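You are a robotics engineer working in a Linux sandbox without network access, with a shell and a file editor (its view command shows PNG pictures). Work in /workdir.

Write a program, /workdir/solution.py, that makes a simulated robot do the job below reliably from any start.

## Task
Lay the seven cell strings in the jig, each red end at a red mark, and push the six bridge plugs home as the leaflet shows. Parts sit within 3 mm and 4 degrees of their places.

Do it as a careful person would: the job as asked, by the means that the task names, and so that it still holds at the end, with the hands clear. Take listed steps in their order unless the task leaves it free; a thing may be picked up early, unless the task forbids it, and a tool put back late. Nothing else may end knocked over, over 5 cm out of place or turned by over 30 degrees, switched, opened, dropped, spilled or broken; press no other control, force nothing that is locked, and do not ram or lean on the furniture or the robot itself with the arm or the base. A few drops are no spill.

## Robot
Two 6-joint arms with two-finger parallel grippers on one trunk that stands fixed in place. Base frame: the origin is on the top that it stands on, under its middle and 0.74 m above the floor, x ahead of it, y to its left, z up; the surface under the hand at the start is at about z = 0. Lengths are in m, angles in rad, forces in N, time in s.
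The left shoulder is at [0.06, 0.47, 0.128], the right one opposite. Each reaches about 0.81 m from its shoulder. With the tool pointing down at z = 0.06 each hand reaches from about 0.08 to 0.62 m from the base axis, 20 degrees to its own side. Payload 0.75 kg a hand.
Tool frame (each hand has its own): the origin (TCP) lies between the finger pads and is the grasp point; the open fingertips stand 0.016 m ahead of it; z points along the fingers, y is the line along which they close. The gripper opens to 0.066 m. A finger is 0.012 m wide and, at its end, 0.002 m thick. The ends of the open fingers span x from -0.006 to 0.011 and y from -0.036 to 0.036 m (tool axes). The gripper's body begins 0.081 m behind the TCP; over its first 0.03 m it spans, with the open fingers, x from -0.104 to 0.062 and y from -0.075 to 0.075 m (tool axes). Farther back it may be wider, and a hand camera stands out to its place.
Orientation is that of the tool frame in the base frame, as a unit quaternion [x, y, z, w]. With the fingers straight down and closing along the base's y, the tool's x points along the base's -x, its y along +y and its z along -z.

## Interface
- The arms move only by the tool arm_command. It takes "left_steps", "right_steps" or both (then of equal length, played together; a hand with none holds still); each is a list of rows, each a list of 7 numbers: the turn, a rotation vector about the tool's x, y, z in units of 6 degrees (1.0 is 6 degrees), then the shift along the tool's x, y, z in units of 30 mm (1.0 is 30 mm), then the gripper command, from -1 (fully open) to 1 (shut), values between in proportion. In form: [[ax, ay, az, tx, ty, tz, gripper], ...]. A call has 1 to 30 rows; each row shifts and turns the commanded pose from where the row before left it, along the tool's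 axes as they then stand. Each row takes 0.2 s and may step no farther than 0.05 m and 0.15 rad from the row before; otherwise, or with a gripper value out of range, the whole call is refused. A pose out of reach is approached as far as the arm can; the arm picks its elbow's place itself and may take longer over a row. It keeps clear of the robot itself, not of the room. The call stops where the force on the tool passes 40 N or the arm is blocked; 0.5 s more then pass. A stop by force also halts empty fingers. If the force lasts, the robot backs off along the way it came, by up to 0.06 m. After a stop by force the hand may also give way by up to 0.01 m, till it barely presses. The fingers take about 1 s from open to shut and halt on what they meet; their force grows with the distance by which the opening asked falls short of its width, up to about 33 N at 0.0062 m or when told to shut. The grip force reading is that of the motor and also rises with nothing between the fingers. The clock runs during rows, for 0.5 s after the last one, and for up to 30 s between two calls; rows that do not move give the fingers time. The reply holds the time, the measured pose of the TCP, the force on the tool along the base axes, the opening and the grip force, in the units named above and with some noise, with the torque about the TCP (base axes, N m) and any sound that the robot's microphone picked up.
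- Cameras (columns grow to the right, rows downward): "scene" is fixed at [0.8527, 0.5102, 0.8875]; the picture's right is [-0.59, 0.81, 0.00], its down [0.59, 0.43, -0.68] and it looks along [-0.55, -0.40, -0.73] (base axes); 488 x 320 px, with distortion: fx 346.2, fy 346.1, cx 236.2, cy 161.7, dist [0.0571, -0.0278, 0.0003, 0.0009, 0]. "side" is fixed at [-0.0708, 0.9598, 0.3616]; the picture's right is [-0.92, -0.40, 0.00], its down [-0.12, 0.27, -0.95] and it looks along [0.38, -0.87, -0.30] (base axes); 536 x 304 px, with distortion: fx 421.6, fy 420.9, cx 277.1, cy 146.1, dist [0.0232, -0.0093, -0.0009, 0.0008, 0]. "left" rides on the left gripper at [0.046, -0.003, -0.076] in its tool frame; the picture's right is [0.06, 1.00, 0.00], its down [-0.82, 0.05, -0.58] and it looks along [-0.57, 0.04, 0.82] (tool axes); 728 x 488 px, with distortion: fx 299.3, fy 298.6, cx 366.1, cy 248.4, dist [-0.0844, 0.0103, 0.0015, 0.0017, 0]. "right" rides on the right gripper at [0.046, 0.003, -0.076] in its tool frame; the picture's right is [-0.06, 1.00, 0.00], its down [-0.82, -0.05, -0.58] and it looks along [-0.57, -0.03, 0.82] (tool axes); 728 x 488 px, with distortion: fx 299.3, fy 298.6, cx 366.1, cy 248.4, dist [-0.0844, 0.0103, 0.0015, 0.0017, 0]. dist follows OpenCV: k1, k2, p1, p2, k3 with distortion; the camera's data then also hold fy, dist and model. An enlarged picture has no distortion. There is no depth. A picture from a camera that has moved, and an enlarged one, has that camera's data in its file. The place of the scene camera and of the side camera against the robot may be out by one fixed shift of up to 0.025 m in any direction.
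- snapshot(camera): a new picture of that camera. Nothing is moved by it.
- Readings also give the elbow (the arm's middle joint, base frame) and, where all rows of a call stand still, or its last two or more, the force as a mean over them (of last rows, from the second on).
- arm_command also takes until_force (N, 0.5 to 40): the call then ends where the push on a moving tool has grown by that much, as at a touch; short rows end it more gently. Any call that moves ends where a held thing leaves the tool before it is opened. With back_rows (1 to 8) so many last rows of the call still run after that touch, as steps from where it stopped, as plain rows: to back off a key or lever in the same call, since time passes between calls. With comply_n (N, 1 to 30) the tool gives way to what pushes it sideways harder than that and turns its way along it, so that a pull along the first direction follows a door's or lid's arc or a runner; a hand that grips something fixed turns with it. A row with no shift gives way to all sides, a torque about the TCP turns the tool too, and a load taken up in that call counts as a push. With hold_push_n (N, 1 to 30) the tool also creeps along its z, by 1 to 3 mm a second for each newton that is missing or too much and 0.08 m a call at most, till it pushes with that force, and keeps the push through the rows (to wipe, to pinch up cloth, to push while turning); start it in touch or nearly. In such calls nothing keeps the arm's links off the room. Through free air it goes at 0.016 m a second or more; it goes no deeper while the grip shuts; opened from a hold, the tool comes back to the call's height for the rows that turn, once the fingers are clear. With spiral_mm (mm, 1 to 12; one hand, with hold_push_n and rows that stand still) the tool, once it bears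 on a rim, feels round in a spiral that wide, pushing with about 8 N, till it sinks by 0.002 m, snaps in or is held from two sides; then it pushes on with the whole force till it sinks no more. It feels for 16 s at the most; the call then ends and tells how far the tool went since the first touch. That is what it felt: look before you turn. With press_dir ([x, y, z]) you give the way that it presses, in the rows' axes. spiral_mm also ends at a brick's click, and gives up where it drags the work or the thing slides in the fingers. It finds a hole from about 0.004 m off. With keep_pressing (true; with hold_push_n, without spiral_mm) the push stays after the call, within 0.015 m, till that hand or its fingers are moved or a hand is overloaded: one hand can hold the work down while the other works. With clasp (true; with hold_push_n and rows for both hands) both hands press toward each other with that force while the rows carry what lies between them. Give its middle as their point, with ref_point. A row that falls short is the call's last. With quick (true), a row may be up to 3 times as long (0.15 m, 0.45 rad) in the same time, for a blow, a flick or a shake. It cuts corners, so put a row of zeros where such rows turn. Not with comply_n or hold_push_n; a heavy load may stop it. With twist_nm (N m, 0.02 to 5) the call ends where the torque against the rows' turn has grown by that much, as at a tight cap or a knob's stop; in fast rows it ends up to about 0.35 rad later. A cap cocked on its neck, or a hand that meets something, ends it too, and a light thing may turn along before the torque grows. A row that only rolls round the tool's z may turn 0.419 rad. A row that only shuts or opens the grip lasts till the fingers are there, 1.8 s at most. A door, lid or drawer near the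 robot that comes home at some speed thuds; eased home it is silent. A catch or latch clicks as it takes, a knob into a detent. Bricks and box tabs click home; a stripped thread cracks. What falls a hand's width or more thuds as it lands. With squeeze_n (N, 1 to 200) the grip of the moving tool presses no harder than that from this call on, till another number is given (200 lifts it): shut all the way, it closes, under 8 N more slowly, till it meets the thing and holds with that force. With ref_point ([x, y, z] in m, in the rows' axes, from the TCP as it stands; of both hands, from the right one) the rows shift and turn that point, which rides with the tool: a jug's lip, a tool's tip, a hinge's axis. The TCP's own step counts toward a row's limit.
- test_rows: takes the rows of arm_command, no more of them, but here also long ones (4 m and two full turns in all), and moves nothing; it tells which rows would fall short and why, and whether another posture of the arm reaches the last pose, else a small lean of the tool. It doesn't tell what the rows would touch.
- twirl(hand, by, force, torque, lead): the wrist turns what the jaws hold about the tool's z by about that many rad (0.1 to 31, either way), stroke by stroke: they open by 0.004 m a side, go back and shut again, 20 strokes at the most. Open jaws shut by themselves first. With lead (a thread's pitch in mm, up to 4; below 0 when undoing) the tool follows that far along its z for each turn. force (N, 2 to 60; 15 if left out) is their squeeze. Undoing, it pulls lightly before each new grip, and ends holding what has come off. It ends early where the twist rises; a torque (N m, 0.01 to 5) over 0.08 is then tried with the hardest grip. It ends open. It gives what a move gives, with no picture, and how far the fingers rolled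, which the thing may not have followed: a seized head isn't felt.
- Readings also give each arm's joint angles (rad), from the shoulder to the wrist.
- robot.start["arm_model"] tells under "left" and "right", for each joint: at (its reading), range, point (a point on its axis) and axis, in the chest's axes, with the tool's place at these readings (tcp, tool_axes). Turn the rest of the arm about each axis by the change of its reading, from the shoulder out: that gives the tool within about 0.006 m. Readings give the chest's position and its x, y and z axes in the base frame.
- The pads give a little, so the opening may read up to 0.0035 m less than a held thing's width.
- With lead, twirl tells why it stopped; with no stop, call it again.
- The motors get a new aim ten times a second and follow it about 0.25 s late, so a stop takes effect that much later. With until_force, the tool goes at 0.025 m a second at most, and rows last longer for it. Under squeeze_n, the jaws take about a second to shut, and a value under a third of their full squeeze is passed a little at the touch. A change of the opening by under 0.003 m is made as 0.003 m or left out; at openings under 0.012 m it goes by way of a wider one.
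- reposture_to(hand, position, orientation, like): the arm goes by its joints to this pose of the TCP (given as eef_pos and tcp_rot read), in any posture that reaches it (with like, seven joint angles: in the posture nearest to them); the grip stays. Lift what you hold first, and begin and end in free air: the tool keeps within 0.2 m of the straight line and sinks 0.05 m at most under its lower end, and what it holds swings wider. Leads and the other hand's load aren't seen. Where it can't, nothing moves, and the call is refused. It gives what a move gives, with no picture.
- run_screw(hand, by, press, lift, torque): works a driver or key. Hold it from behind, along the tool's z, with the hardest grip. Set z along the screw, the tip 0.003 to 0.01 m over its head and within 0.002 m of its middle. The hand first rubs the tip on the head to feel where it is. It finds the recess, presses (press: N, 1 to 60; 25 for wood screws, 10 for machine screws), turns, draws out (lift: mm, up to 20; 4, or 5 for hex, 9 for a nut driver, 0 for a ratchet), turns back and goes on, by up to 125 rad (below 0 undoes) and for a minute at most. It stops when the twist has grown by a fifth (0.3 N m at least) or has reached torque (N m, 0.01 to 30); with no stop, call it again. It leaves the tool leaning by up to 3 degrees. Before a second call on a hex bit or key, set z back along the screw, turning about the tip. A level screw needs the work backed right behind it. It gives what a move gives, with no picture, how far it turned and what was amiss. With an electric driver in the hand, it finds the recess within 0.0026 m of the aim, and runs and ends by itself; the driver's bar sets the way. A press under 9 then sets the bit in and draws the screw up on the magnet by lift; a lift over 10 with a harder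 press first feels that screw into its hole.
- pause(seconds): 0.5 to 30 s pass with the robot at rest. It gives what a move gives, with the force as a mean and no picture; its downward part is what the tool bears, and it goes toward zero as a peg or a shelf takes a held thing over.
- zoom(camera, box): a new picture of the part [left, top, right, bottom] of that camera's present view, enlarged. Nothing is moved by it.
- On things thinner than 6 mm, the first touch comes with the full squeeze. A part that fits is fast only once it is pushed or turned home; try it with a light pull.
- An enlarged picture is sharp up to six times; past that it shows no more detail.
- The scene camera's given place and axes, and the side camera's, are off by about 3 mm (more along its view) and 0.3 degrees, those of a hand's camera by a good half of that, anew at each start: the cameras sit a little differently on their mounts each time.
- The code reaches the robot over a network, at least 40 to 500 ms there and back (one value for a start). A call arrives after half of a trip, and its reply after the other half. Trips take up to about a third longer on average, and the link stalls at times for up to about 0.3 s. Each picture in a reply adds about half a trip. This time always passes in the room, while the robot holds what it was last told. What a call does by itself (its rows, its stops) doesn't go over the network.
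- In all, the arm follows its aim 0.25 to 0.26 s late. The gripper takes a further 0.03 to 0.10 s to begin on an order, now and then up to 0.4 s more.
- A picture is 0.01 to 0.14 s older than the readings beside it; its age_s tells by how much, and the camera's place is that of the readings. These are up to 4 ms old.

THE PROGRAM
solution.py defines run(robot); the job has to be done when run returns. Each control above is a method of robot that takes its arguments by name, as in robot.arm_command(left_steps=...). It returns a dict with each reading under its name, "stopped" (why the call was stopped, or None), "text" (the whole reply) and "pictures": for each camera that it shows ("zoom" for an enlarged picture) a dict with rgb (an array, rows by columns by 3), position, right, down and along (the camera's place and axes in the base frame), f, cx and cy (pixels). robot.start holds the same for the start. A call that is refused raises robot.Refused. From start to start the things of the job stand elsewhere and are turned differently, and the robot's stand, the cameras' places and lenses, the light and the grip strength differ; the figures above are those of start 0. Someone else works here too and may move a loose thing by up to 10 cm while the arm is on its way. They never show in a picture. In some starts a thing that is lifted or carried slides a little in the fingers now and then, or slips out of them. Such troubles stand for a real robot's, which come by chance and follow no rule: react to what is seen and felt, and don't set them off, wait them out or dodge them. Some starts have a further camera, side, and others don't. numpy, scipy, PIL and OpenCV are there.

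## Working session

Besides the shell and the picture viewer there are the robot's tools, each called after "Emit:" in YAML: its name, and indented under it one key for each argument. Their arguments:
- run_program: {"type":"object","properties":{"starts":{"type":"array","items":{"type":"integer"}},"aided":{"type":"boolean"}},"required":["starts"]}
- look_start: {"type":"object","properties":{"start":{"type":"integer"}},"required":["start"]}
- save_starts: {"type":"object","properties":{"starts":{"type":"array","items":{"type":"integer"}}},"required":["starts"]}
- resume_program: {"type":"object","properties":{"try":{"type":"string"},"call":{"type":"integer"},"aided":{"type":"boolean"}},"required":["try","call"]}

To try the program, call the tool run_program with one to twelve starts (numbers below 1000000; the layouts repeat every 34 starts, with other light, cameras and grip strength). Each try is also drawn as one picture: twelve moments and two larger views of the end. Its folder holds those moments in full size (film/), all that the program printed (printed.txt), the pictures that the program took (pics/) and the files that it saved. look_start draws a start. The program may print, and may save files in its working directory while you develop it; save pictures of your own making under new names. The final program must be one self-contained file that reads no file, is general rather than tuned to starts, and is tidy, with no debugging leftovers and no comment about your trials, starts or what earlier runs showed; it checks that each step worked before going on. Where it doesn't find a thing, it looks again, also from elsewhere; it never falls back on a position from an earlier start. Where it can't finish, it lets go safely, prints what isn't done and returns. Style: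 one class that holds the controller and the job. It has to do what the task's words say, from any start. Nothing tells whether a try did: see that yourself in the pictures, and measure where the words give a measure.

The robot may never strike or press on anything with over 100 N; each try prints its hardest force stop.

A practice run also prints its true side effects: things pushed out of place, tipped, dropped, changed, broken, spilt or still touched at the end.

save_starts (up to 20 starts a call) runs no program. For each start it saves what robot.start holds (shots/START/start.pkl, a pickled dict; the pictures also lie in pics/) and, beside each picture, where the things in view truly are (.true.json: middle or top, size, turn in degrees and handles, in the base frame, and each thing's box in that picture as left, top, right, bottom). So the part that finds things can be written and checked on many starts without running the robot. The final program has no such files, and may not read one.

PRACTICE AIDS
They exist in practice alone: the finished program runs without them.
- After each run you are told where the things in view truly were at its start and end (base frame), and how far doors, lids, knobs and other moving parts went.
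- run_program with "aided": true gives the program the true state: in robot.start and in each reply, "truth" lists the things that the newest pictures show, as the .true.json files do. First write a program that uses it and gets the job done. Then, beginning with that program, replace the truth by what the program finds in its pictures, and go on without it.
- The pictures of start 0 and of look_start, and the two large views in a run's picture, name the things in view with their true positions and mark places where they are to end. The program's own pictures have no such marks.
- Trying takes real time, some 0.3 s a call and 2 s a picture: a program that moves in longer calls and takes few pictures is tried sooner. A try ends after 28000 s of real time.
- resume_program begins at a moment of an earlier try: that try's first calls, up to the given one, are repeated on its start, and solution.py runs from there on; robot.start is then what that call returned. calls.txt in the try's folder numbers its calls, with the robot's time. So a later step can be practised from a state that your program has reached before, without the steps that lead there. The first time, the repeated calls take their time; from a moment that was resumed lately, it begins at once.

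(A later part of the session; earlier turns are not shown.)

View /workdir/v/m.png

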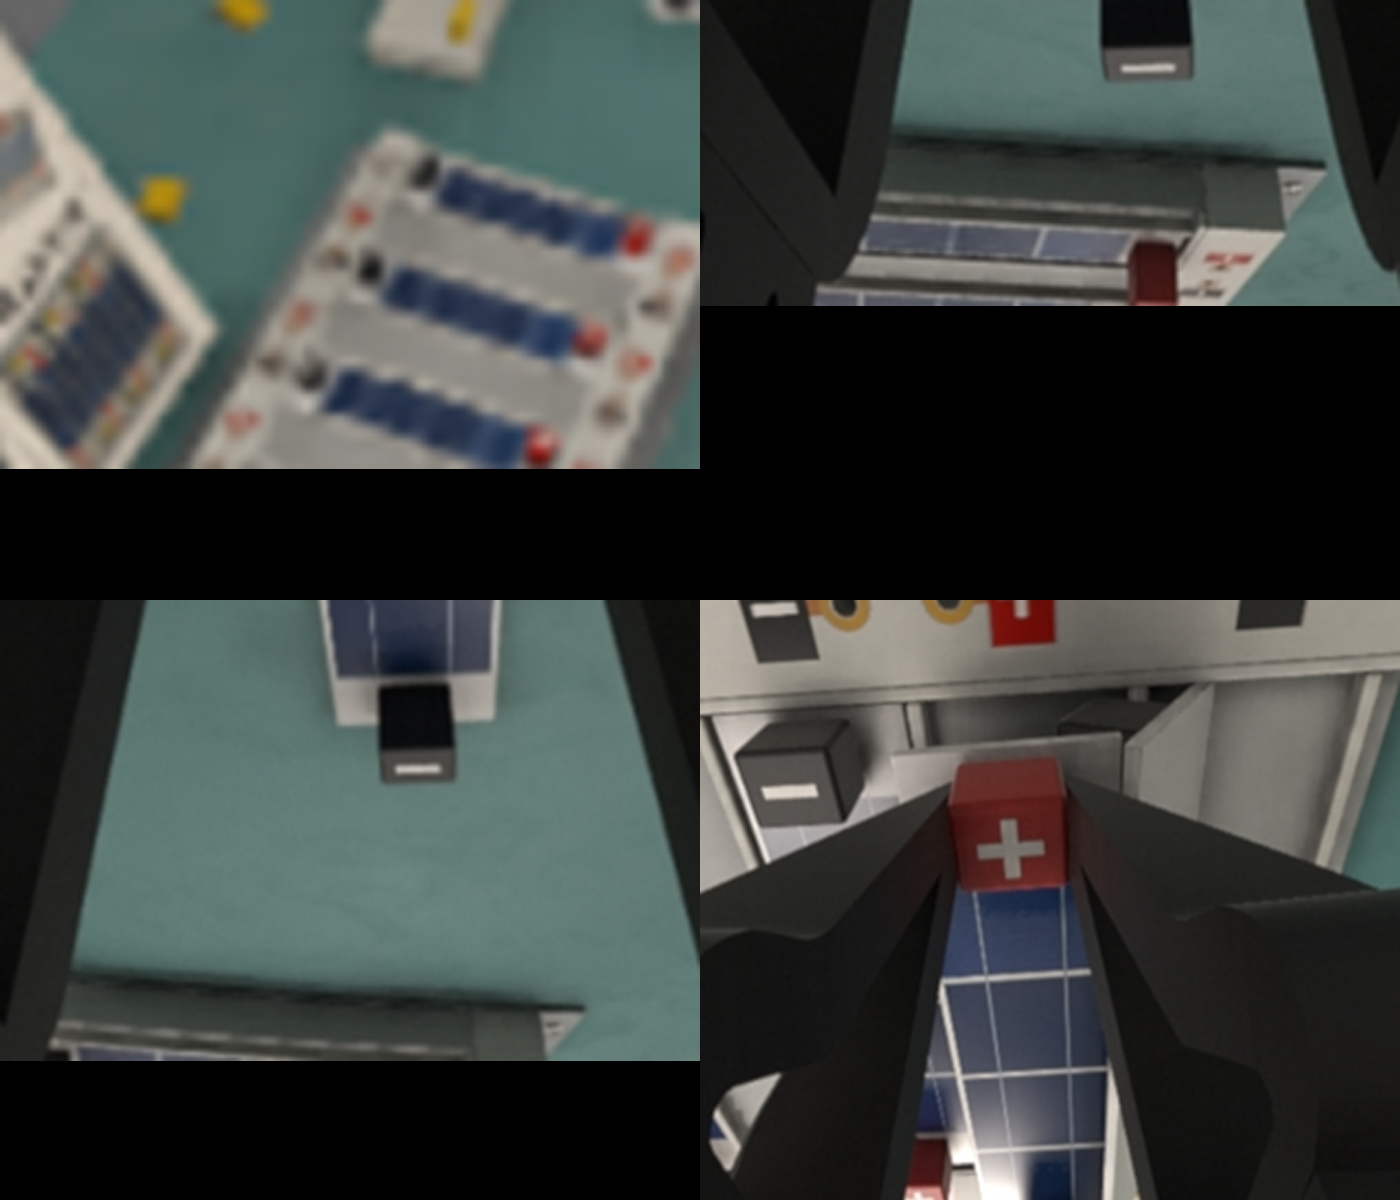

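```bash
cd /workdir && grep -vE "measure -> [01]|play_rows -> f |sight_pins|settle -> True|lower ->|pick -> True" runs/039_start25/trace.txt | sed 's/  */ /g' | cut -c1-130 | awk '$1>950' | head -175
```

```text
 953.0 measure -> FAIL bad3
 953.0 sits -> False [-0.7 -0.7 -0.5 0.1 0. 0. ]
 953.0 fill == the string of lane 1
 953.0 find_lost string[357.5 -92.9 18.1]
 953.0 survey {'string'}
 959.1 add -> string [357.5 -92.3 18.6] z [0. 0. 1.]
 959.1 pick right [ 358.2 -183.1 17.9] > [ 357.6 -183.7 18.4] lean 0 cost 0.39 the string of lane 1
 966.6 pick -> False w 0.0338
 966.6 find_lost string[ 358.2 -183.1 17.9]
 966.6 survey {'string'}
1409.3 pick right [358.3 -93.4 17.7] > [ 357.6 -183.7 18.4] lean -0 cost 0.47 the string of lane 1
1430.5 put right [355.8 -95.3 50.2] > [ 357.6 -183.7 18.4] lean -0 cost 0.10 the string of lane 1
1449.4 lay -> [ 0.7 -0.3 4.9 -0.5 1.3 -0.2]
1455.4 sits -> True [ 0.1 0.1 -0.3 0.1 0.1 -0.3]
1455.4 fill == the string of lane 3
1455.4 pick right [ 223.5 -305.5 0. ] > [357.3 -93.7 18.4] lean -0 cost 0.17 the string of lane 3
1485.0 put right [ 225.3 -305.9 36.2] > [357.3 -93.7 18.4] lean -0 cost 0.21 the string of lane 3
1506.0 lay -> [ 0.7 -0.1 1.7 -0.1 1.2 -0.4]
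1511.7 sits -> True [-0.1 -0.1 -0.6 -0. 0. -0.5]
1511.7 fill == the string of lane 2
1511.7 survey ['string']
1808.2 go -> FAILED left [650.2 517.3 157.1] [409.7 266.9 137.1]
1941.8 fill -> FAILED
1941.8 inspect 
1941.8 go -> FAILED left [706.2 486.8 93.8] [325.8 64.9 201.8]
1949.1 sits -> True [ 0.7 0.5 -0.3 0.5 0. -0. ]
1949.1 sits -> True [-0.3 0.4 -0.4 0.1 0.1 -0. ]
1949.1 sits -> True [ 0.2 0.5 -0.8 0.2 -0.3 -0.2]
1949.1 sits -> True [-0.6 -0.2 -0.4 -0.5 -0.2 0.1]
1954.0 sits -> True [ 0.4 -0.1 -1. -0.1 0.5 -0.2]
1954.0 sits -> True [ 0.3 -0.2 -0.3 0.1 0. -0.5]
1954.0 fill == the string of lane 2
1954.0 survey ['string']
2416.8 fill -> FAILED
2416.8 inspect 
2416.8 go -> FAILED left [706.3 488.6 94.6] [325.8 64.9 201.8]
2427.1 sits -> True [ 0.6 0.1 -0.8 0.4 0.4 -0.3]
2427.1 sits -> True [-0.3 0.4 -0.5 0.1 0.1 -0. ]
2427.1 sits -> True [ 0.1 0.5 -0.7 0.1 -0.3 -0.2]
2427.1 sits -> True [-0.6 -0.1 -0.6 -0.4 -0.3 0.1]
2432.0 sits -> True [ 0.4 -0.1 -1. -0.1 0.5 -0.2]
2432.0 sits -> True [ 0.2 -0.2 -0.4 0.1 0.1 -0.5]
2432.0 fill == the string of lane 2
2432.0 survey ['string']
2876.3 go -> FAILED left [460.8 39.3 127.3] [603.9 456.5 137.1]
2876.3 go -> FAILED left [460.8 39.3 127.3] [604.7 487.3 133.2]
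2892.9 fill -> FAILED
2892.9 fill == bridge plug 1
2892.9 pick right [ 473.5 -444.5 22. ] > [ 461.3 -115.9 32.4] lean 20 cost 0.00 bridge plug 1
2907.9 put right [ 471.8 -443.4 57.5] > [ 461.3 -115.9 32.4] lean 20 cost 0.00 bridge plug 1
2913.6 insert 
2926.0 press right lean 20.0
2928.8 press right lean 19.6
2932.9 insert -> True
2939.8 sits -> False [ 0.2 -0.2 7.1 0.6 0.9 0.1]
2939.8 push_home 
2957.2 press right lean 0.2
2967.3 sits -> True [-0.8 -0.4 2.4 -2.5 -0.2 -0.9]
2967.3 fill == bridge plug 2
2967.3 pick right [ 468.1 -381.1 22. ] > [461.1 -25.9 32.4] lean 20 cost 0.25 bridge plug 2
2991.4 put right [ 466.8 -382.6 58.1] > [461.1 -25.9 32.4] lean 20 cost 0.25 bridge plug 2
2997.5 insert 
3010.0 press right lean 20.1
3012.8 press right lean 19.9
3020.2 insert -> True
3027.6 sits -> False [-0.1 -0.4 7.6 1.6 0.1 0. ]
3027.6 push_home 
3051.2 press right lean 12.1
3061.5 sits -> True [ 0.6 0.2 2.6 1.5 -0.8 -0. ]
3061.5 fill == bridge plug 3
3061.5 pick right [ 630.2 -283.4 6.1] > [460.8 64.1 32.4] lean -50 cost 1.73 bridge plug 3
3079.0 put right [ 626.5 -282.6 41.2] > [460.8 64.1 32.4] lean -50 cost 1.09 bridge plug 3
3088.1 insert 
3102.7 press right lean 49.4
3105.5 press right lean 48.0
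3108.1 insert -> True
3116.7 sits -> False [-1. -1.1 10.3 -1. 1.6 -0.3]
3116.7 push_home 
3126.3 go -> FAILED left [708.5 490.5 91.9] [457. 63.4 93.7]
3126.3 push_home 
3126.3 go -> FAILED left [708.5 490.5 91.9] [467.6 63.5 94.2]
3126.3 push_home 
3126.3 go -> FAILED left [708.5 490.5 91.9] [457. 63.4 93.7]
3126.3 push_home 
3126.3 go -> FAILED left [708.5 490.5 91.9] [467.6 63.5 94.2]
3126.3 push_home 
3126.3 go -> FAILED left [708.5 490.5 91.9] [457. 63.4 93.7]
3126.3 push_home 
3126.3 go -> FAILED left [708.5 490.5 91.9] [467.6 63.5 94.2]
3126.3 push_home 
3126.3 go -> FAILED left [708.5 490.5 91.9] [457. 63.4 93.7]
3126.3 push_home 
3126.3 go -> FAILED left [708.5 490.5 91.9] [467.6 63.5 94.2]
3126.3 push_home 
3126.3 go -> FAILED left [708.5 490.5 91.9] [458.4 63.4 93.6]
3126.3 push_home 
3126.3 go -> FAILED left [708.5 490.5 91.9] [463.4 63.4 95.5]
3126.3 push_home 
3126.3 go -> FAILED left [708.5 490.5 91.9] [457. 63.4 93.7]
3126.3 push_home 
3126.3 go -> FAILED left [708.5 490.5 91.9] [467.6 63.5 94.2]
3126.3 push_home 
3126.3 go -> FAILED left [708.5 490.5 91.9] [458.4 63.4 93.6]
3126.3 push_home 
3126.3 go -> FAILED left [708.5 490.5 91.9] [463.4 63.4 95.5]
3126.3 push_home 
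3126.3 go -> FAILED left [708.5 490.5 91.9] [457. 63.4 93.7]
3126.3 push_home 
3126.3 go -> FAILED left [708.5 490.5 91.9] [467.6 63.5 94.2]
3126.3 push_home 
3126.3 go -> FAILED left [708.5 490.5 91.9] [458.4 63.4 93.6]
3126.3 push_home 
3126.3 go -> FAILED left [708.5 490.5 91.9] [463.4 63.4 95.5]
3126.3 fill -> FAILED
3126.3 fill == bridge plug 4
3126.3 pick right [ 462.9 -319.6 22. ] > [ 253.5 -161.6 32.4] lean 20 cost 0.00 bridge plug 4
3145.6 put right [ 459.9 -321.7 57.6] > [ 253.5 -161.6 32.4] lean 20 cost 0.00 bridge plug 4
3150.7 insert 
3158.1 press right lean 20.1
3160.9 press right lean 20.0
3168.2 insert -> True
3174.9 sits -> False [ 0.2 -0.3 6.9 0.7 0.3 -0.2]
3174.9 push_home 
3192.9 press right lean 0.2
3206.3 sits -> True [-0.1 -0.3 0. 0. 0.3 0. ]
3206.3 fill == bridge plug 5
3206.3 pick right [ 608.4 -109.2 5.9] > [253.2 -71.6 32.4] lean -50 cost 1.14 bridge plug 5
3230.4 put right [ 605.8 -110.1 40.3] > [253.2 -71.6 32.4] lean -50 cost 0.35 bridge plug 5
3240.7 insert 
3255.2 press right lean 51.3
3258.0 press right lean 51.1
3264.1 insert -> True
3271.5 sits -> False [-1.4 0.1 9.4 0.6 -1.7 -0.1]
3271.5 push_home 
3295.7 press right lean 0.0
3309.2 sits -> True [-0.2 -0.1 0.2 -0.1 0.3 0. ]
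3309.2 fill == bridge plug 6
3309.2 plan -> NO PLAN
3309.2 drag [ 556.2 -422.1 5.7]
3334.4 pick right [ 580. -420.6 5.7] > [252.9 18.4 32.4] lean -42 cost 0.70 bridge plug 6
3357.0 put right [ 579.1 -421.3 44.4] > [252.9 18.4 32.4] lean -42 cost 0.05 bridge plug 6
3366.1 insert 
3389.9 press right lean 41.6
3392.7 press right lean 40.9
3397.0 insert -> True
3404.2 sits -> False [-0. -0.1 7.2 1.2 2.5 0.1]
3404.2 push_home 
3413.8 go -> FAILED left [708.5 490.5 91.9] [257.4 17.9 90.5]
3413.8 push_home 
3426.6 press right lean 0.2
3438.4 sits -> True [-0. -0.2 -0.3 0. 0.4 -0. ]
3438.4 inspect 
3443.6 go -> FAILED left [708.5 490.5 91.9] [325.8 64.9 201.8]
3447.9 sits -> True [ 0.6 1. -0.6 3.3 -0.4 2.2]
3447.9 sits -> True [ 0.6 0.1 -0.8 0.5 0.4 -0.3]
3447.9 sits -> True [-0.3 0.4 -0.4 0.2 0.1 -0. ]
3447.9 sits -> True [ 0.1 0.6 -0.7 0.1 -0.3 -0.2]
3447.9 sits -> True [ 0.6 -1. 2. -0.7 -0.6 0.4]
3447.9 sits -> True [-0.6 -0.1 -0.5 -0.4 -0.3 0.1]
3454.4 sits -> True [ 0.4 -0.2 -0.9 -0. 0.5 -0.2]
3454.4 sits -> True [ 0.3 1.6 -0.6 3.5 0.3 2. ]
3454.4 sits -> True [ 0.6 -0.3 0. -0.3 -1.3 0.1]
3454.4 sits -> True [ 0.3 -0.3 -0.4 0.1 0.1 -0.5]
3454.4 sits -> True [ 0.5 -0.7 0.4 -1.3 -1. 0.7]
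3454.4 fill == the string of lane 2
3454.4 survey ['string']
3767.0 go -> FAILED left [651.7 513.3 128.2] [409.8 261.9 137.1]
3767.0 go -> FAILED left [651.7 513.3 128.2] [411.1 261.5 137.1]
3867.8 go -> FAILED left [588.9 508.6 134. ] [593.7 506.4 137.1]
3902.6 fill -> FAILED
3902.6 fill == bridge plug 3
3902.6 push_home 
3922.8 press left lean 0.1
3934.8 sits -> True [ 0.4 -0.5 0.3 -0.4 -0.6 0.1]
3934.8 inspect 
```

```bash
cd /workdir && ls && wc -l src/*.py && cat src/a_geom.py
```

```text
ba.pkl
base.py
build.sh
dev
ed.py
ins.py
jigfit.pkl
job.py
kin.py
m1.py
m2.py
m3.py
m4.py
m5.py
m6.py
mont.py
off.py
pics
runs
shots
sm.sh
solution.py
src
src_036
start0
sub.py
t_a.py
t_cal.py
t_cmp.py
t_fr.py
t_fr2.py
t_go.py
t_k.py
t_k2.py
t_leaf.py
t_model.py
t_pin.py
t_pitch.py
t_plan.py
t_play.py
t_play2.py
t_plug.py
t_q.py
t_str.py
t_tau.py
t_v.py
t_wall.py
tr.sh
truth.py
v
  506 src/a_geom.py
  363 src/b_ctrl.py
  205 src/c_find.py
  221 src/d_plan.py
  274 src/e_work.py
  114 src/f_job.py
    4 src/z_run.py
 1687 total
"""Lays seven cell strings in the jig and pushes the six bridge plugs home.

Everything is found with the hand cameras, by fitting edge models of the parts to the pictures. Views of the jig
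also calibrate the arms. Grasps and paths are chosen against a box model of what has been seen.
"""
from itertools import product
from types import SimpleNamespace

import cv2
import numpy as np
from scipy import ndimage
from scipy.optimize import least_squares
from scipy.spatial import ConvexHull
from scipy.spatial.transform import Rotation

MM = 0.001
DEG = np.pi / 180
X, Y, Z = np.eye(3)
NIL = np.zeros(3)
SIGNS = (1, -1)
inv = np.linalg.inv
norm = np.linalg.norm

# The arm: links, the six joints among the seven readings, the ranges that plans may use, and N m per rad.
UPPER_ARM = np.array([0.0595, 0, 0.3])
FOREARM = 0.3
HAND = 0.2
JOINTS = [0, 1, 3, 4, 5, 6]
JOINT_LOW = np.array([-2.6, -1.5, 0.5, -2.4, 0.35, -2.95])
JOINT_HIGH = np.array([2.6, 1.15, 2.95, 2.4, 2.1, 2.95])
STIFFNESS = np.array([45, 250, 225, 10, 37, 10])
OPEN = 0.066
TIP = np.array([0.0035, 0, 0.016])

# The jig. Its frame lies in the middle of the rails' top, x along the lanes.
RAIL_HEIGHT = 0.023
RAIL_X = 0.104
LANE_PITCH = 0.045
LANE_DEPTH = 0.005
PIN_Y = 0.0095
CUBE_X = 0.075

# The parts: how many there are, how wide they are where the fingers take them, and the plug's depths.
COUNT = {'string': 7, 'plug': 6}
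WIDTH = {'string': 0.018, 'plug': 0.03}
PIN_LENGTH = 0.015
PLUG_HEIGHT = 0.024
LOOSE = 0.009
HOLDER_HEIGHT = 0.022
HOVER = 0.035


# ---------------------------------------------------------------- geometry

def unit(v):
    return v / np.maximum(norm(v, axis=-1, keepdims=True), 1e-12)


def pose(shift=NIL, turn=NIL):
    """Pose matrices from shifts and rotation vectors."""
    shift, turn = np.broadcast_arrays(np.asarray(shift, float), np.asarray(turn, float))
    out = np.zeros(shift.shape[:-1] + (4, 4))
    out[..., :3, :3] = Rotation.from_rotvec(turn.reshape(-1, 3).copy()).as_matrix().reshape(shift.shape + (3,))
    out[..., :3, 3] = shift
    out[..., 3, 3] = 1
    return out


def spin(axis, angle):
    return pose(NIL, np.multiply.outer(angle, axis))


def twist(frame):
    """Shift and rotation vector of poses, as six numbers each."""
    turn = Rotation.from_matrix(frame[..., :3, :3].reshape(-1, 3, 3)).as_rotvec()
    return np.concatenate([frame[..., :3, 3], turn.reshape(frame.shape[:-2] + (3,))], -1)


def untwist(six):
    return pose(six[..., :3], six[..., 3:])


def apply(frame, points):
    return np.asarray(points) @ np.swapaxes(frame[..., :3, :3], -1, -2) + (
        frame[:3, 3] if frame.ndim == 2 else frame[..., None, :3, 3])


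def spread(frame, sigma):
    """Covariance of a pose that is uncertain by sigma (shifts, turns) along the axes of the given frame."""
    carry = np.kron(np.eye(2), frame[:3, :3])
    carry[:3, 3:] = np.cross(frame[:3, 3], frame[:3, :3].T).T
    return carry @ np.diag(np.square(sigma)) @ carry.T


def raised(frame, height):
    return pose(height * Z) @ frame


def heading(frame):
    return np.arctan2(frame[1, 0], frame[0, 0])


def downward(position, yaw=0.0, lean=0.0):
    """Tool pose with the fingers down and the camera looking along yaw; lean swings the fingers that way."""
    return pose(position, yaw * Z) @ spin(Y, np.pi - lean)


def links(shoulder, q):
    """Elbow positions and tool poses for joint angles q."""
    upper = spin(Z, q[..., 0]) @ spin(Y, q[..., 1])
    fore = upper @ spin(Y, q[..., 2])
    tool = fore @ spin(Z, q[..., 3]) @ spin(Y, q[..., 4]) @ spin(Z, q[..., 5])
    elbow = shoulder + upper[..., :3, :3] @ UPPER_ARM
    tool[..., :3, 3] = elbow + FOREARM * fore[..., :3, 2] + HAND * tool[..., :3, 2]
    return elbow, tool


def joints_for(shoulder, tool, least_bend=0.2):
    """Joint angles for tool poses. A wrist that is out of reach is drawn in level."""
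    wrist = tool[..., :3, 3] - HAND * tool[..., :3, 2] - shoulder
    upper, offset = norm(UPPER_ARM), np.arctan2(UPPER_ARM[0], UPPER_ARM[2])
    longest = upper ** 2 + FOREARM ** 2 + 2 * upper * FOREARM * np.cos(least_bend - offset)
    height = wrist[..., 2]
    radius = np.minimum(np.hypot(wrist[..., 0], wrist[..., 1]), np.sqrt(np.maximum(longest - height ** 2, 0)))
    bend = np.arccos(np.clip((radius ** 2 + height ** 2 - upper ** 2 - FOREARM ** 2) / (2 * upper * FOREARM), -1, 1))
    waist = np.arctan2(wrist[..., 1], wrist[..., 0])
    lift = np.arctan2(radius, height) - np.arctan2(FOREARM * np.sin(bend), upper + FOREARM * np.cos(bend)) - offset
    m = spin(Y, -(lift + bend + offset)) @ spin(Z, -waist) @ tool
    return np.stack([waist, lift, bend + offset, np.arctan2(m[..., 1, 2], m[..., 0, 2]),
                     np.arccos(m[..., 2, 2].clip(-1, 1)), np.arctan2(m[..., 2, 1], -m[..., 2, 0])], -1)


def grid(xs, ys, zs, radius=0.0):
    """Balls (x, y, z, radius) on a grid that is given in millimetres."""
    return np.array([[x, y, z, radius] for x, y, z in product(xs, ys, zs)]) * MM


def finger_points(width, margin=0.0):
    """Outline of each of the two wedge-shaped fingers in the tool frame."""
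    depth = np.array([0, 3, 7, 12, 18, 26, 36, 50, 66, 90]) * MM
    back, front = -0.0013 - 0.33 * depth - margin, 0.0083 + 0.3 * depth + margin
    inner = np.full_like(depth, width / 2 - margin)
    outer = width / 2 + 0.0022 + np.minimum(0.41 * depth, 0.012 + 0.14 * depth) + margin
    z = TIP[2] - depth + margin
    one = np.concatenate([np.c_[x, y, z] for x in (back, (back + front) / 2, front) for y in (inner, outer)])
    return [one * [1, side, 1] for side in SIGNS]


def box_faces(half):
    return np.c_[np.r_[np.eye(3), -np.eye(3)], -np.r_[half, half]]


# ---------------------------------------------------------------- edge models
# A row is one sample of an edge: point, tangent, outward direction, normals of the faces before and behind it,
# weights of the picture's channels (red, green, blue, yellowness) that rise outward, and the rounding radius.

ANY = np.zeros(4)
DARK = np.array([0, 0.5, 0.5, 0])
BLUE = np.array([1, 0, 0, 0])
GOLD = np.array([0, 0, 1, 0])
YELLOW = np.array([0, 0, 0, -1])


def line(a, b, count, out, colour, front=NIL, back=NIL, radius=0.0, inset=0.15):
    a, b = np.array(a, float), np.array(b, float)
    steps = np.linspace(inset, 1 - inset, count) if count > 1 else [0.5] * count
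    return [np.r_[a + k * (b - a), unit(b - a), out, front, back, colour, radius] for k in steps]


def patch(centre, a, b, colour, counts):
    """Border of an upward rectangle with half sides a and b."""
    return [row for u, v, count in ((a, b, counts[0]), (b, a, counts[1])) for s in SIGNS
            for row in line(centre + s * u - v, centre + s * u + v, count, unit(s * u), colour, Z, -Z, inset=0.2)]


def ring(centre, radius, colour, count=10):
    rays = spin(Z, np.arange(count) * 2 * np.pi / count)[:, :3, 0]
    return [np.r_[centre + radius * u, np.cross(Z, u), u, Z, -Z, colour, 0] for u in rays]


def outline(centre, half, radius, colour, counts, bottom=True):
    """Silhouette of a box with rounded edges; counts are the samples on an edge along each axis."""
    rows, axes, core = [], np.eye(3), np.array(half) - radius
    for i, s, t in product(range(3), SIGNS, SIGNS):
        n1, n2 = s * axes[i - 1], t * axes[i - 2]
        middle = centre + (n1 + n2) * core
        if bottom or (n1 + n2)[2] >= 0:
            for front, back in ((n1, n2), (n2, n1)):
                rows += line(middle - axes[i] * core, middle + axes[i] * core, counts[i], n1 + n2, colour, front,
                             back, radius, 0.12)
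    return rows


def lane_y(lane):
    return (lane - 3) * LANE_PITCH


def red_side(lane):
    return 1 if lane % 2 else -1


def socket_centres():
    """Middles of the socket pairs, those of the far rail first."""
    return [np.array([side * RAIL_X, lane_y(2 * k + 1 + side / 2), 0]) for side in SIGNS for k in range(3)]


def jig_edges():
    rows = []
    for side, lane in product(SIGNS, range(7)):
        rows += patch(np.array([side * RAIL_X, lane_y(lane), 0]), 0.009 * X, 0.006 * Y, DARK, (3, 4))
    for centre, side in product(socket_centres(), SIGNS):
        rows += ring(centre + side * PIN_Y * Y, 0.0045, GOLD)
    return np.array(rows)


def string_edges():
    """Frame: middle of the board's underside, x toward the red end."""
    rows = outline(0.0015 * Z, (0.085, 0.02, 0.0015), 0.001, -BLUE, (10, 7, 0))
    for cell in range(4):
        rows += patch(np.array([(cell - 1.5) * 0.0327, 0, 0.003]), 0.0155 * X, 0.0184 * Y, BLUE, (5, 4))
    for end in SIGNS:
        top = np.array([end * CUBE_X, 0, 0.021])
        rows += outline(top - 0.009 * Z, (0.0081, 0.009, 0.009), 0.002, ANY, (3, 3, 3), bottom=False)
        for (u, v), s in product([(Y, X), (X, Y)][:2 if end > 0 else 1], SIGNS):
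            u, v = s * 0.0051 * u, 0.00127 * v
            rows += line(top + u - v, top + u + v, 1, unit(u), -DARK, Z, -Z)
            for t in SIGNS:
                rows += line(top + 0.4 * u + t * v, top + u + t * v, 2, unit(t * v), -DARK, Z, -Z, inset=0.25)
    return np.array(rows)


def plug_edges():
    """Frame: middle of the body's underside, y from pin to pin, the pins along -z."""
    rows = outline(0.0119 * Z, (0.00583, 0.01476, 0.0118), 0.0018, YELLOW, (4, 11, 9))
    rows += patch(0.0239 * Z, 0.00097 * X, 0.00946 * Y, BLUE, (6, 1))
    for side in SIGNS:
        root, end, tip = (np.array([0, side * PIN_Y, -depth]) for depth in (0.001, 0.0125, 0.0141))
        rows += line(root, end, 5, NIL, ANY, radius=0.00195) + line(end, root, 5, NIL, ANY, radius=0.00195)
        for u in (X, Y):
            rows += line(tip - u * MM, tip + u * MM, 1, -Z, ANY, radius=0.0007)
    return np.array(rows)


def finger_edges(width):
    rows = []
    for side in SIGNS:
        m = np.array([1, side, 1])
        front, back = np.array([0.0083, width / 2, TIP[2]]), np.array([-0.0013, width / 2, TIP[2]])
        outer = front + 0.0022 * Y
        rows += line(front * m, back * m, 5, [0, -side, 0.3], DARK, inset=0.2)
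        rows += line(back * m, (back + [-0.011, 0.003, -0.03]) * m, 10, [-0.3, -side, 0], DARK, inset=0.1)
        rows += line(outer * m, (outer + [0.0062, 0.0124, -0.03]) * m, 10, [1, 0, 0.3], DARK, inset=0.1)
    return np.array(rows)


def leaflet_edges():
    """Frame: middle of the sheet's foot, z up the sheet."""
    corners = np.array([[0, -0.21, 0], [0, 0.21, 0], [0, 0.21, 0.297], [0, -0.21, 0.297]])
    return np.array([row for a, b, out in zip(corners, np.roll(corners, -1, 0), (-Z, Y, Z, -Y))
                     for row in line(a, b, 24, out, -BLUE, inset=0.03)])


EDGES = {'jig': jig_edges(), 'string': string_edges(), 'plug': plug_edges(), 'leaflet': leaflet_edges(),
         'holder': np.array(outline(0.012 * Z, (0.09, 0.04, 0.01), 0.0005, -BLUE, (20, 10, 3)))}

# The boxes that each kind of thing is made of: centre and half size, in millimetres.
BOXES = {kind: np.array(boxes) * MM for kind, boxes in {
    'jig': [[0, 0, -14, 118, 166, 10], [0, 0, -21.5, 137, 166, 1.5],
            [102, 0, -11.5, 16, 166, 11.5], [-102, 0, -11.5, 16, 166, 11.5]],
    'string': [[0, 0, 1.5, 85, 20, 1.5], [75, 0, 12, 8, 9, 9], [-75, 0, 12, 8, 9, 9]],
    'plug': [[0, 0, 12, 6, 15, 12], [0, 9.5, -7.5, 2, 2, 7.5], [0, -9.5, -7.5, 2, 2, 7.5]],
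    'holder': [[0, 0, 11, 90, 40, 11]],
    'leaflet': [[30, 0, 148, 30, 210, 149], [90, 0, 128, 30, 210, 98], [148, 0, 105, 28, 210, 45]],
}.items()}
LEAFLET_LEAN = 0.467

# The ways in which a plug can rest (lying, upright, on its side, on its top), with the height of its body's middle.
PLUG_RESTS = [(spin(Y, np.pi / 2), 0.006), (pose(), 0.034), (spin(X, np.pi / 2), 0.015), (spin(X, np.pi), 0.012)]
TWINS = {'string': pose()[None], 'plug': spin(Z, np.array([0, np.pi]))}
MARKS = np.array([[red_side(lane) * RAIL_X, lane_y(lane), 0] for lane in range(7)])

# The cells of the map of the table.
CELL = 0.005
CELLS = np.stack(np.meshgrid(np.arange(0, 0.9, CELL), np.arange(-0.8, 0.8, CELL), [0.0], indexing='ij'), -1)[:, :, 0]


def corners(kind, frame, margin=0.0):
    signs = np.array(list(product(SIGNS, repeat=3)))
    return np.concatenate([apply(frame, box[:3] + (box[3:] + margin) * signs) for box in BOXES[kind]])


def string_grasps():
    """Tool poses in the string's frame, each with a cost: at either cube, best with the camera along the string."""
    return [(downward([end * CUBE_X, 0, 0.007], np.pi * ((end > 0) != outward), lean * DEG) @ pose(-TIP),
             abs(lean) / 60 + 0.8 * outward)
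            for end, outward, lean in product(SIGNS, (False, True), (0, 12, -12, 25, -25))]


def plug_grasps():
    """Tool poses in the plug's frame, each with a cost: across its width, best where the camera sees its tilt well."""
    costs = {0: 0.15, 20: 0, 35: 0.15, 45: 0.7, 50: 1.6, -20: 0.8, -35: 0.3, -42: 0.2, -50: 0.2}
    costs.update({lean: 0.4 for lean in (70, 90, 110, 125, 140, -60, -90, -115)})
    out = []
    for lean, cost in costs.items():
        beyond = np.sign(lean) * min(0.0047 - 0.0048 * abs(np.cos(lean * DEG)), 0.003 * abs(np.sin(lean * DEG)))
        out += [(downward([beyond, 0, height], 0, lean * DEG) @ pose(-TIP), cost + 0.2 * (height > 0.012))
                for height in ((0.011, 0.015) if abs(lean) < 60 else (0.012,))]
    return out


GRASPS = {'string': string_grasps(), 'plug': plug_grasps()}

# Balls on the gripper's body (bar, camera, housing, wrist) and on the things that it carries.
HAND_BALLS = np.concatenate([
    grid((-22, 0, 22), range(-66, 67, 22), (-92, -110), 15),
    grid((36, 54), (-13, 13), (-80, -98), 12),
    grid(range(-94, -30, 20), (-13, 13), (-103, -122), 14),
    grid((0,), (0,), (-135, -165, -200), 45)])
CARRIED_BALLS = {
    'string': np.r_[grid(range(-84, 85, 12), (-19, 0, 19), (1,), 1), grid((-75, 75), (0,), (12,), 11)],
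    'plug': np.r_[grid((-4, 4), (-13, 0, 13), (2, 12, 22), 2), grid((0,), (-9.5, 9.5), (-7, -13), 2)]}


def box_distance(points, frame, half):
    beyond = abs((points - frame[:3, 3]) @ frame[:3, :3]) - half
    return norm(np.maximum(beyond, 0), axis=-1) + np.minimum(beyond.max(-1), 0)


def ball_clearance(centres, radii, boxes, most=0.03):
    """For each set of balls, the least gap to the boxes (frame, half size), as far as it is under most."""
    middle = centres.mean(1)
    extent = (norm(centres - middle[:, None], axis=2) + radii).max(1)
    gap = np.full(len(centres), most)
    for frame, half in boxes:
        near = np.flatnonzero(box_distance(middle, frame, half) - extent < gap)
        if len(near):
            gap[near] = np.minimum(gap[near], (box_distance(centres[near], frame, half) - radii).min(1))
    return gap


# ---------------------------------------------------------------- readings and pictures

def tool_pose(reply, name):
    return pose(reply[name + '_eef_pos'], Rotation.from_quat(reply[name + '_tcp_rot']).as_rotvec())


def camera_pose(picture):
    u, _, v = np.linalg.svd(np.stack([picture['right'], picture['down'], picture['along']], 1))
    out = pose(picture['position'])
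    out[:3, :3] = u @ v
    return out


def project(view, points):
    """Pixels of points that are given in the camera's frame."""
    depth = np.maximum(points[..., 2], 1e-4)
    x, y = (points[..., 0] / depth).clip(-2, 2), (points[..., 1] / depth).clip(-2, 2)
    k1, k2, p1, p2, k3 = view.dist
    r = x * x + y * y
    gain = 1 + r * (k1 + r * (k2 + r * k3))
    return np.stack([x * gain + 2 * p1 * x * y + p2 * (r + 2 * x * x),
                     y * gain + p1 * (r + 2 * y * y) + 2 * p2 * x * y], -1) * view.focal + view.centre


def cast(view, pixels, height):
    """Where the rays through pixels meet a level plane."""
    flat = ((np.asarray(pixels, float) - view.centre) / view.focal).reshape(-1, 1, 2)
    flat = cv2.undistortPointsIter(flat, np.eye(3), view.dist, None, None, (3, 30, 1e-9)).reshape(-1, 2)
    rays = np.c_[flat, np.ones(len(flat))] @ view.pose[:3, :3].T
    return view.pose[:3, 3] + rays * (height - view.pose[2, 3]) / np.minimum(rays[:, 2:], -1e-3)


def in_frame(view, points, border=5):
    pixels, size = project(view, points), np.array(view.image.shape[1::-1])
    return ((points[..., 2] > 0.02) & (norm(points[..., :2], axis=-1) < 1.7 * points[..., 2])
            & (pixels > border).all(-1) & (pixels < size - border).all(-1))


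def hidden(points, solids):
    """Which points lie behind convex solids (frame, faces), all in the camera's frame."""
    out = np.zeros(len(points), bool)
    ends = points - 0.0015 * unit(points)
    for frame, faces in solids:
        normals = faces[:, :3] @ frame[:3, :3].T
        slope = ends @ normals.T + 1e-15
        hit = (normals @ frame[:3, 3] - faces[:, 3]) / slope
        out |= np.where(slope < 0, hit, 0).max(1).clip(0) < np.where(slope > 0, hit, 1).min(1).clip(None, 1)
    return out


def sample(image, pixels):
    flat = pixels.reshape(len(pixels), -1, 2).astype(np.float32)
    return cv2.remap(image, flat, None, cv2.INTER_LINEAR).reshape(pixels.shape[:-1] + (-1,))


def contour(frame, edges):
    """Points of the edges as a camera at the origin sees them, and their outward normals."""
    points = apply(frame, edges[:, :3])
    out = unit(np.cross(edges[:, 3:6] @ frame[:3, :3].T, points))
    out *= np.where((out * (edges[:, 6:9] @ frame[:3, :3].T)).sum(1) < -1e-9, -1, 1)[:, None]
    return points + out * edges[:, 19:], out


def visible(view, frame, model, solids):
    """The edge samples of a model that neither the solids nor the model's own boxes hide."""
    edges, solids = model.edges, solids + [(frame @ pose(box[:3]), box_faces(box[3:])) for box in model.boxes]
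    eye = inv(frame)[:3, 3] - edges[:, :3]
    edges = edges[((edges[:, 9:12] * eye).sum(1) >= 0) & ((edges[:, 12:15] * eye).sum(1) <= 0)
                  & (abs((edges[:, 3:6] * unit(eye)).sum(1)) < 0.97)]
    edges = edges[in_frame(view, contour(frame, edges)[0])]
    return edges[~hidden(contour(frame, edges)[0], solids)]


def edge_pixels(view, frame, edges):
    points, out = contour(frame, edges)
    pixels = project(view, points)
    along = unit(project(view, points + 1e-4 * edges[:, 3:6] @ frame[:3, :3].T) - pixels)
    across = np.c_[along[:, 1], -along[:, 0]]
    across *= np.sign((across * (project(view, points + 1e-4 * out) - pixels)).sum(1))[:, None]
    return points, pixels, across


def edge_strength(gradient, colour):
    """The rise of the weighted channels; with no weights, any change, of hue more than of brightness."""
    change = 1.3 * gradient[..., :3] - 0.9 * gradient[..., :3].mean(-1, keepdims=True)
    return np.where(colour.any(-1), (gradient * colour).sum(-1), norm(change, axis=-1))


def find_edges(view, pixels, across, colour, reach):
    """Distance to the strongest matching edge across each sample, and whether there is one."""
    steps = np.arange(-reach - 2, reach + 2.1, 0.5)
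    beside = np.array([-1.5, 0, 1.5])[:, None] * np.c_[-across[:, 1], across[:, 0]][:, None, None]
    profile = sample(view.image, (pixels[:, None] + steps[:, None] * across[:, None])[:, :, None] + beside).mean(2)
    strength = edge_strength(2 * ndimage.gaussian_filter1d(profile, 2.0, axis=1, order=1), colour[:, None])
    best = strength[:, 4:-4].argmax(1) + 4
    a, b, c = (strength[np.arange(len(best)), best + k] for k in (-1, 0, 1))
    offset = steps[best] + 0.25 * np.clip((a - c) / np.minimum(a - 2 * b + c, -1e-6), -2, 2)
    return offset, (b > 2.5) & (b >= a) & (b >= c)


def best_shift(view, frame, edges, reach):
    """The shift of the whole model in the picture, up to reach pixels, that meets most edges, and its score."""
    step = max(2, int(np.ceil(reach / 12)))
    if step not in view.smoothed:
        view.smoothed[step] = cv2.GaussianBlur(view.image, (0, 0), 0.7 * step)
    smooth = view.smoothed[step]
    _, pixels, across = edge_pixels(view, frame, edges)
    shifts = step * np.mgrid[-12:13, -12:13].reshape(2, -1).T
    shifts = shifts[norm(shifts, axis=1) <= reach]
    at, half = pixels[:, None] + shifts, 0.5 * step * across[:, None]
    strength = edge_strength(sample(smooth, at + half) - sample(smooth, at - half), edges[:, None, 15:19])
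    score = np.tanh(strength / 12).sum(0) / (len(edges) + 10)
    return shifts[score.argmax()], score.max()


def fit_edges(view, frame, model, solids, covariance, search=0.0):
    """Refines a model's pose in the camera's frame; search is how far off (m) it may be across the picture.

    Gives the pose, the share and the number of the visible samples that match, and what the picture alone
    tells about the pose as an information matrix.
    """
    result = SimpleNamespace(frame=frame, share=0.0, count=0, seen=0, information=np.zeros((6, 6)))
    prior, precision, scale = frame, inv(covariance), (view.focal[0] / 300) ** 0.7
    for k, reach in enumerate(scale * np.array([5, 4, 3, 2, 1.5, 1.5])):
        if k in (0, 1, 4):
            seen = visible(view, frame, model, solids)
            if len(seen) < 12:
                return result
        points, pixels, across = edge_pixels(view, frame, seen)
        shift = np.zeros(2)
        if search and k == 0:
            shift = best_shift(view, frame, seen, search * view.focal[0] / points[:, 2].mean())[0]
        offset, found = find_edges(view, pixels + shift, across, seen[:, 15:19], reach)
        offset += across @ shift
        slope = ((project(view, points[:, None] + 1e-5 * frame[:3, :3].T) - pixels[:, None]) * across[:, None]).sum(2)
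        jacobian = np.c_[slope, np.cross(seen[:, :3], slope)] / 1e-5
        strayed, miss = twist(inv(prior) @ frame), offset - across @ shift
        for _ in range(4):
            weight = found / (1 + (3 * miss / reach) ** 2) / (0.7 * scale) ** 2
            information = jacobian.T @ (jacobian * weight[:, None])
            step = np.linalg.solve(information + precision, jacobian.T @ (weight * offset) - precision @ strayed)
            miss = offset - jacobian @ step
        frame = frame @ untwist(step)
    good = found & (abs(miss) < 0.8 * scale)
    return SimpleNamespace(frame=frame, share=good.mean(), count=good.sum(), seen=len(seen), information=information)


def colours(pixels):
    """Which pixels are red, yellow, teal (the table) and white, and how blue each is."""
    r, g, b, yellowness = np.moveaxis(pixels, -1, 0)
    total = r + g + b + 30
    return SimpleNamespace(
        red=((r - np.maximum(g, b)) / total > 0.1) & (g < 1.35 * b + 8), yellow=yellowness > 55,
        teal=((g - r) / total > 0.055) & ((b - g) / total < 0.04), blue=(b - g) / total,
        white=(abs(g - r) / total < 0.04) & (abs(b - g) / total < 0.06) & (total > 280))


def patch_middles(mask):
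    """The innermost pixels of the patches of a mask and their distances from the border, the widest first."""
    depth = ndimage.gaussian_filter(ndimage.distance_transform_edt(
        ndimage.binary_fill_holes(ndimage.binary_closing(mask))), 1.5)
    rows, columns = np.nonzero((depth == ndimage.maximum_filter(depth, 9)) & (depth > 1.2))
    order = np.argsort(-depth[rows, columns])
    return np.c_[columns, rows][order].astype(float), depth[rows, columns][order]
```

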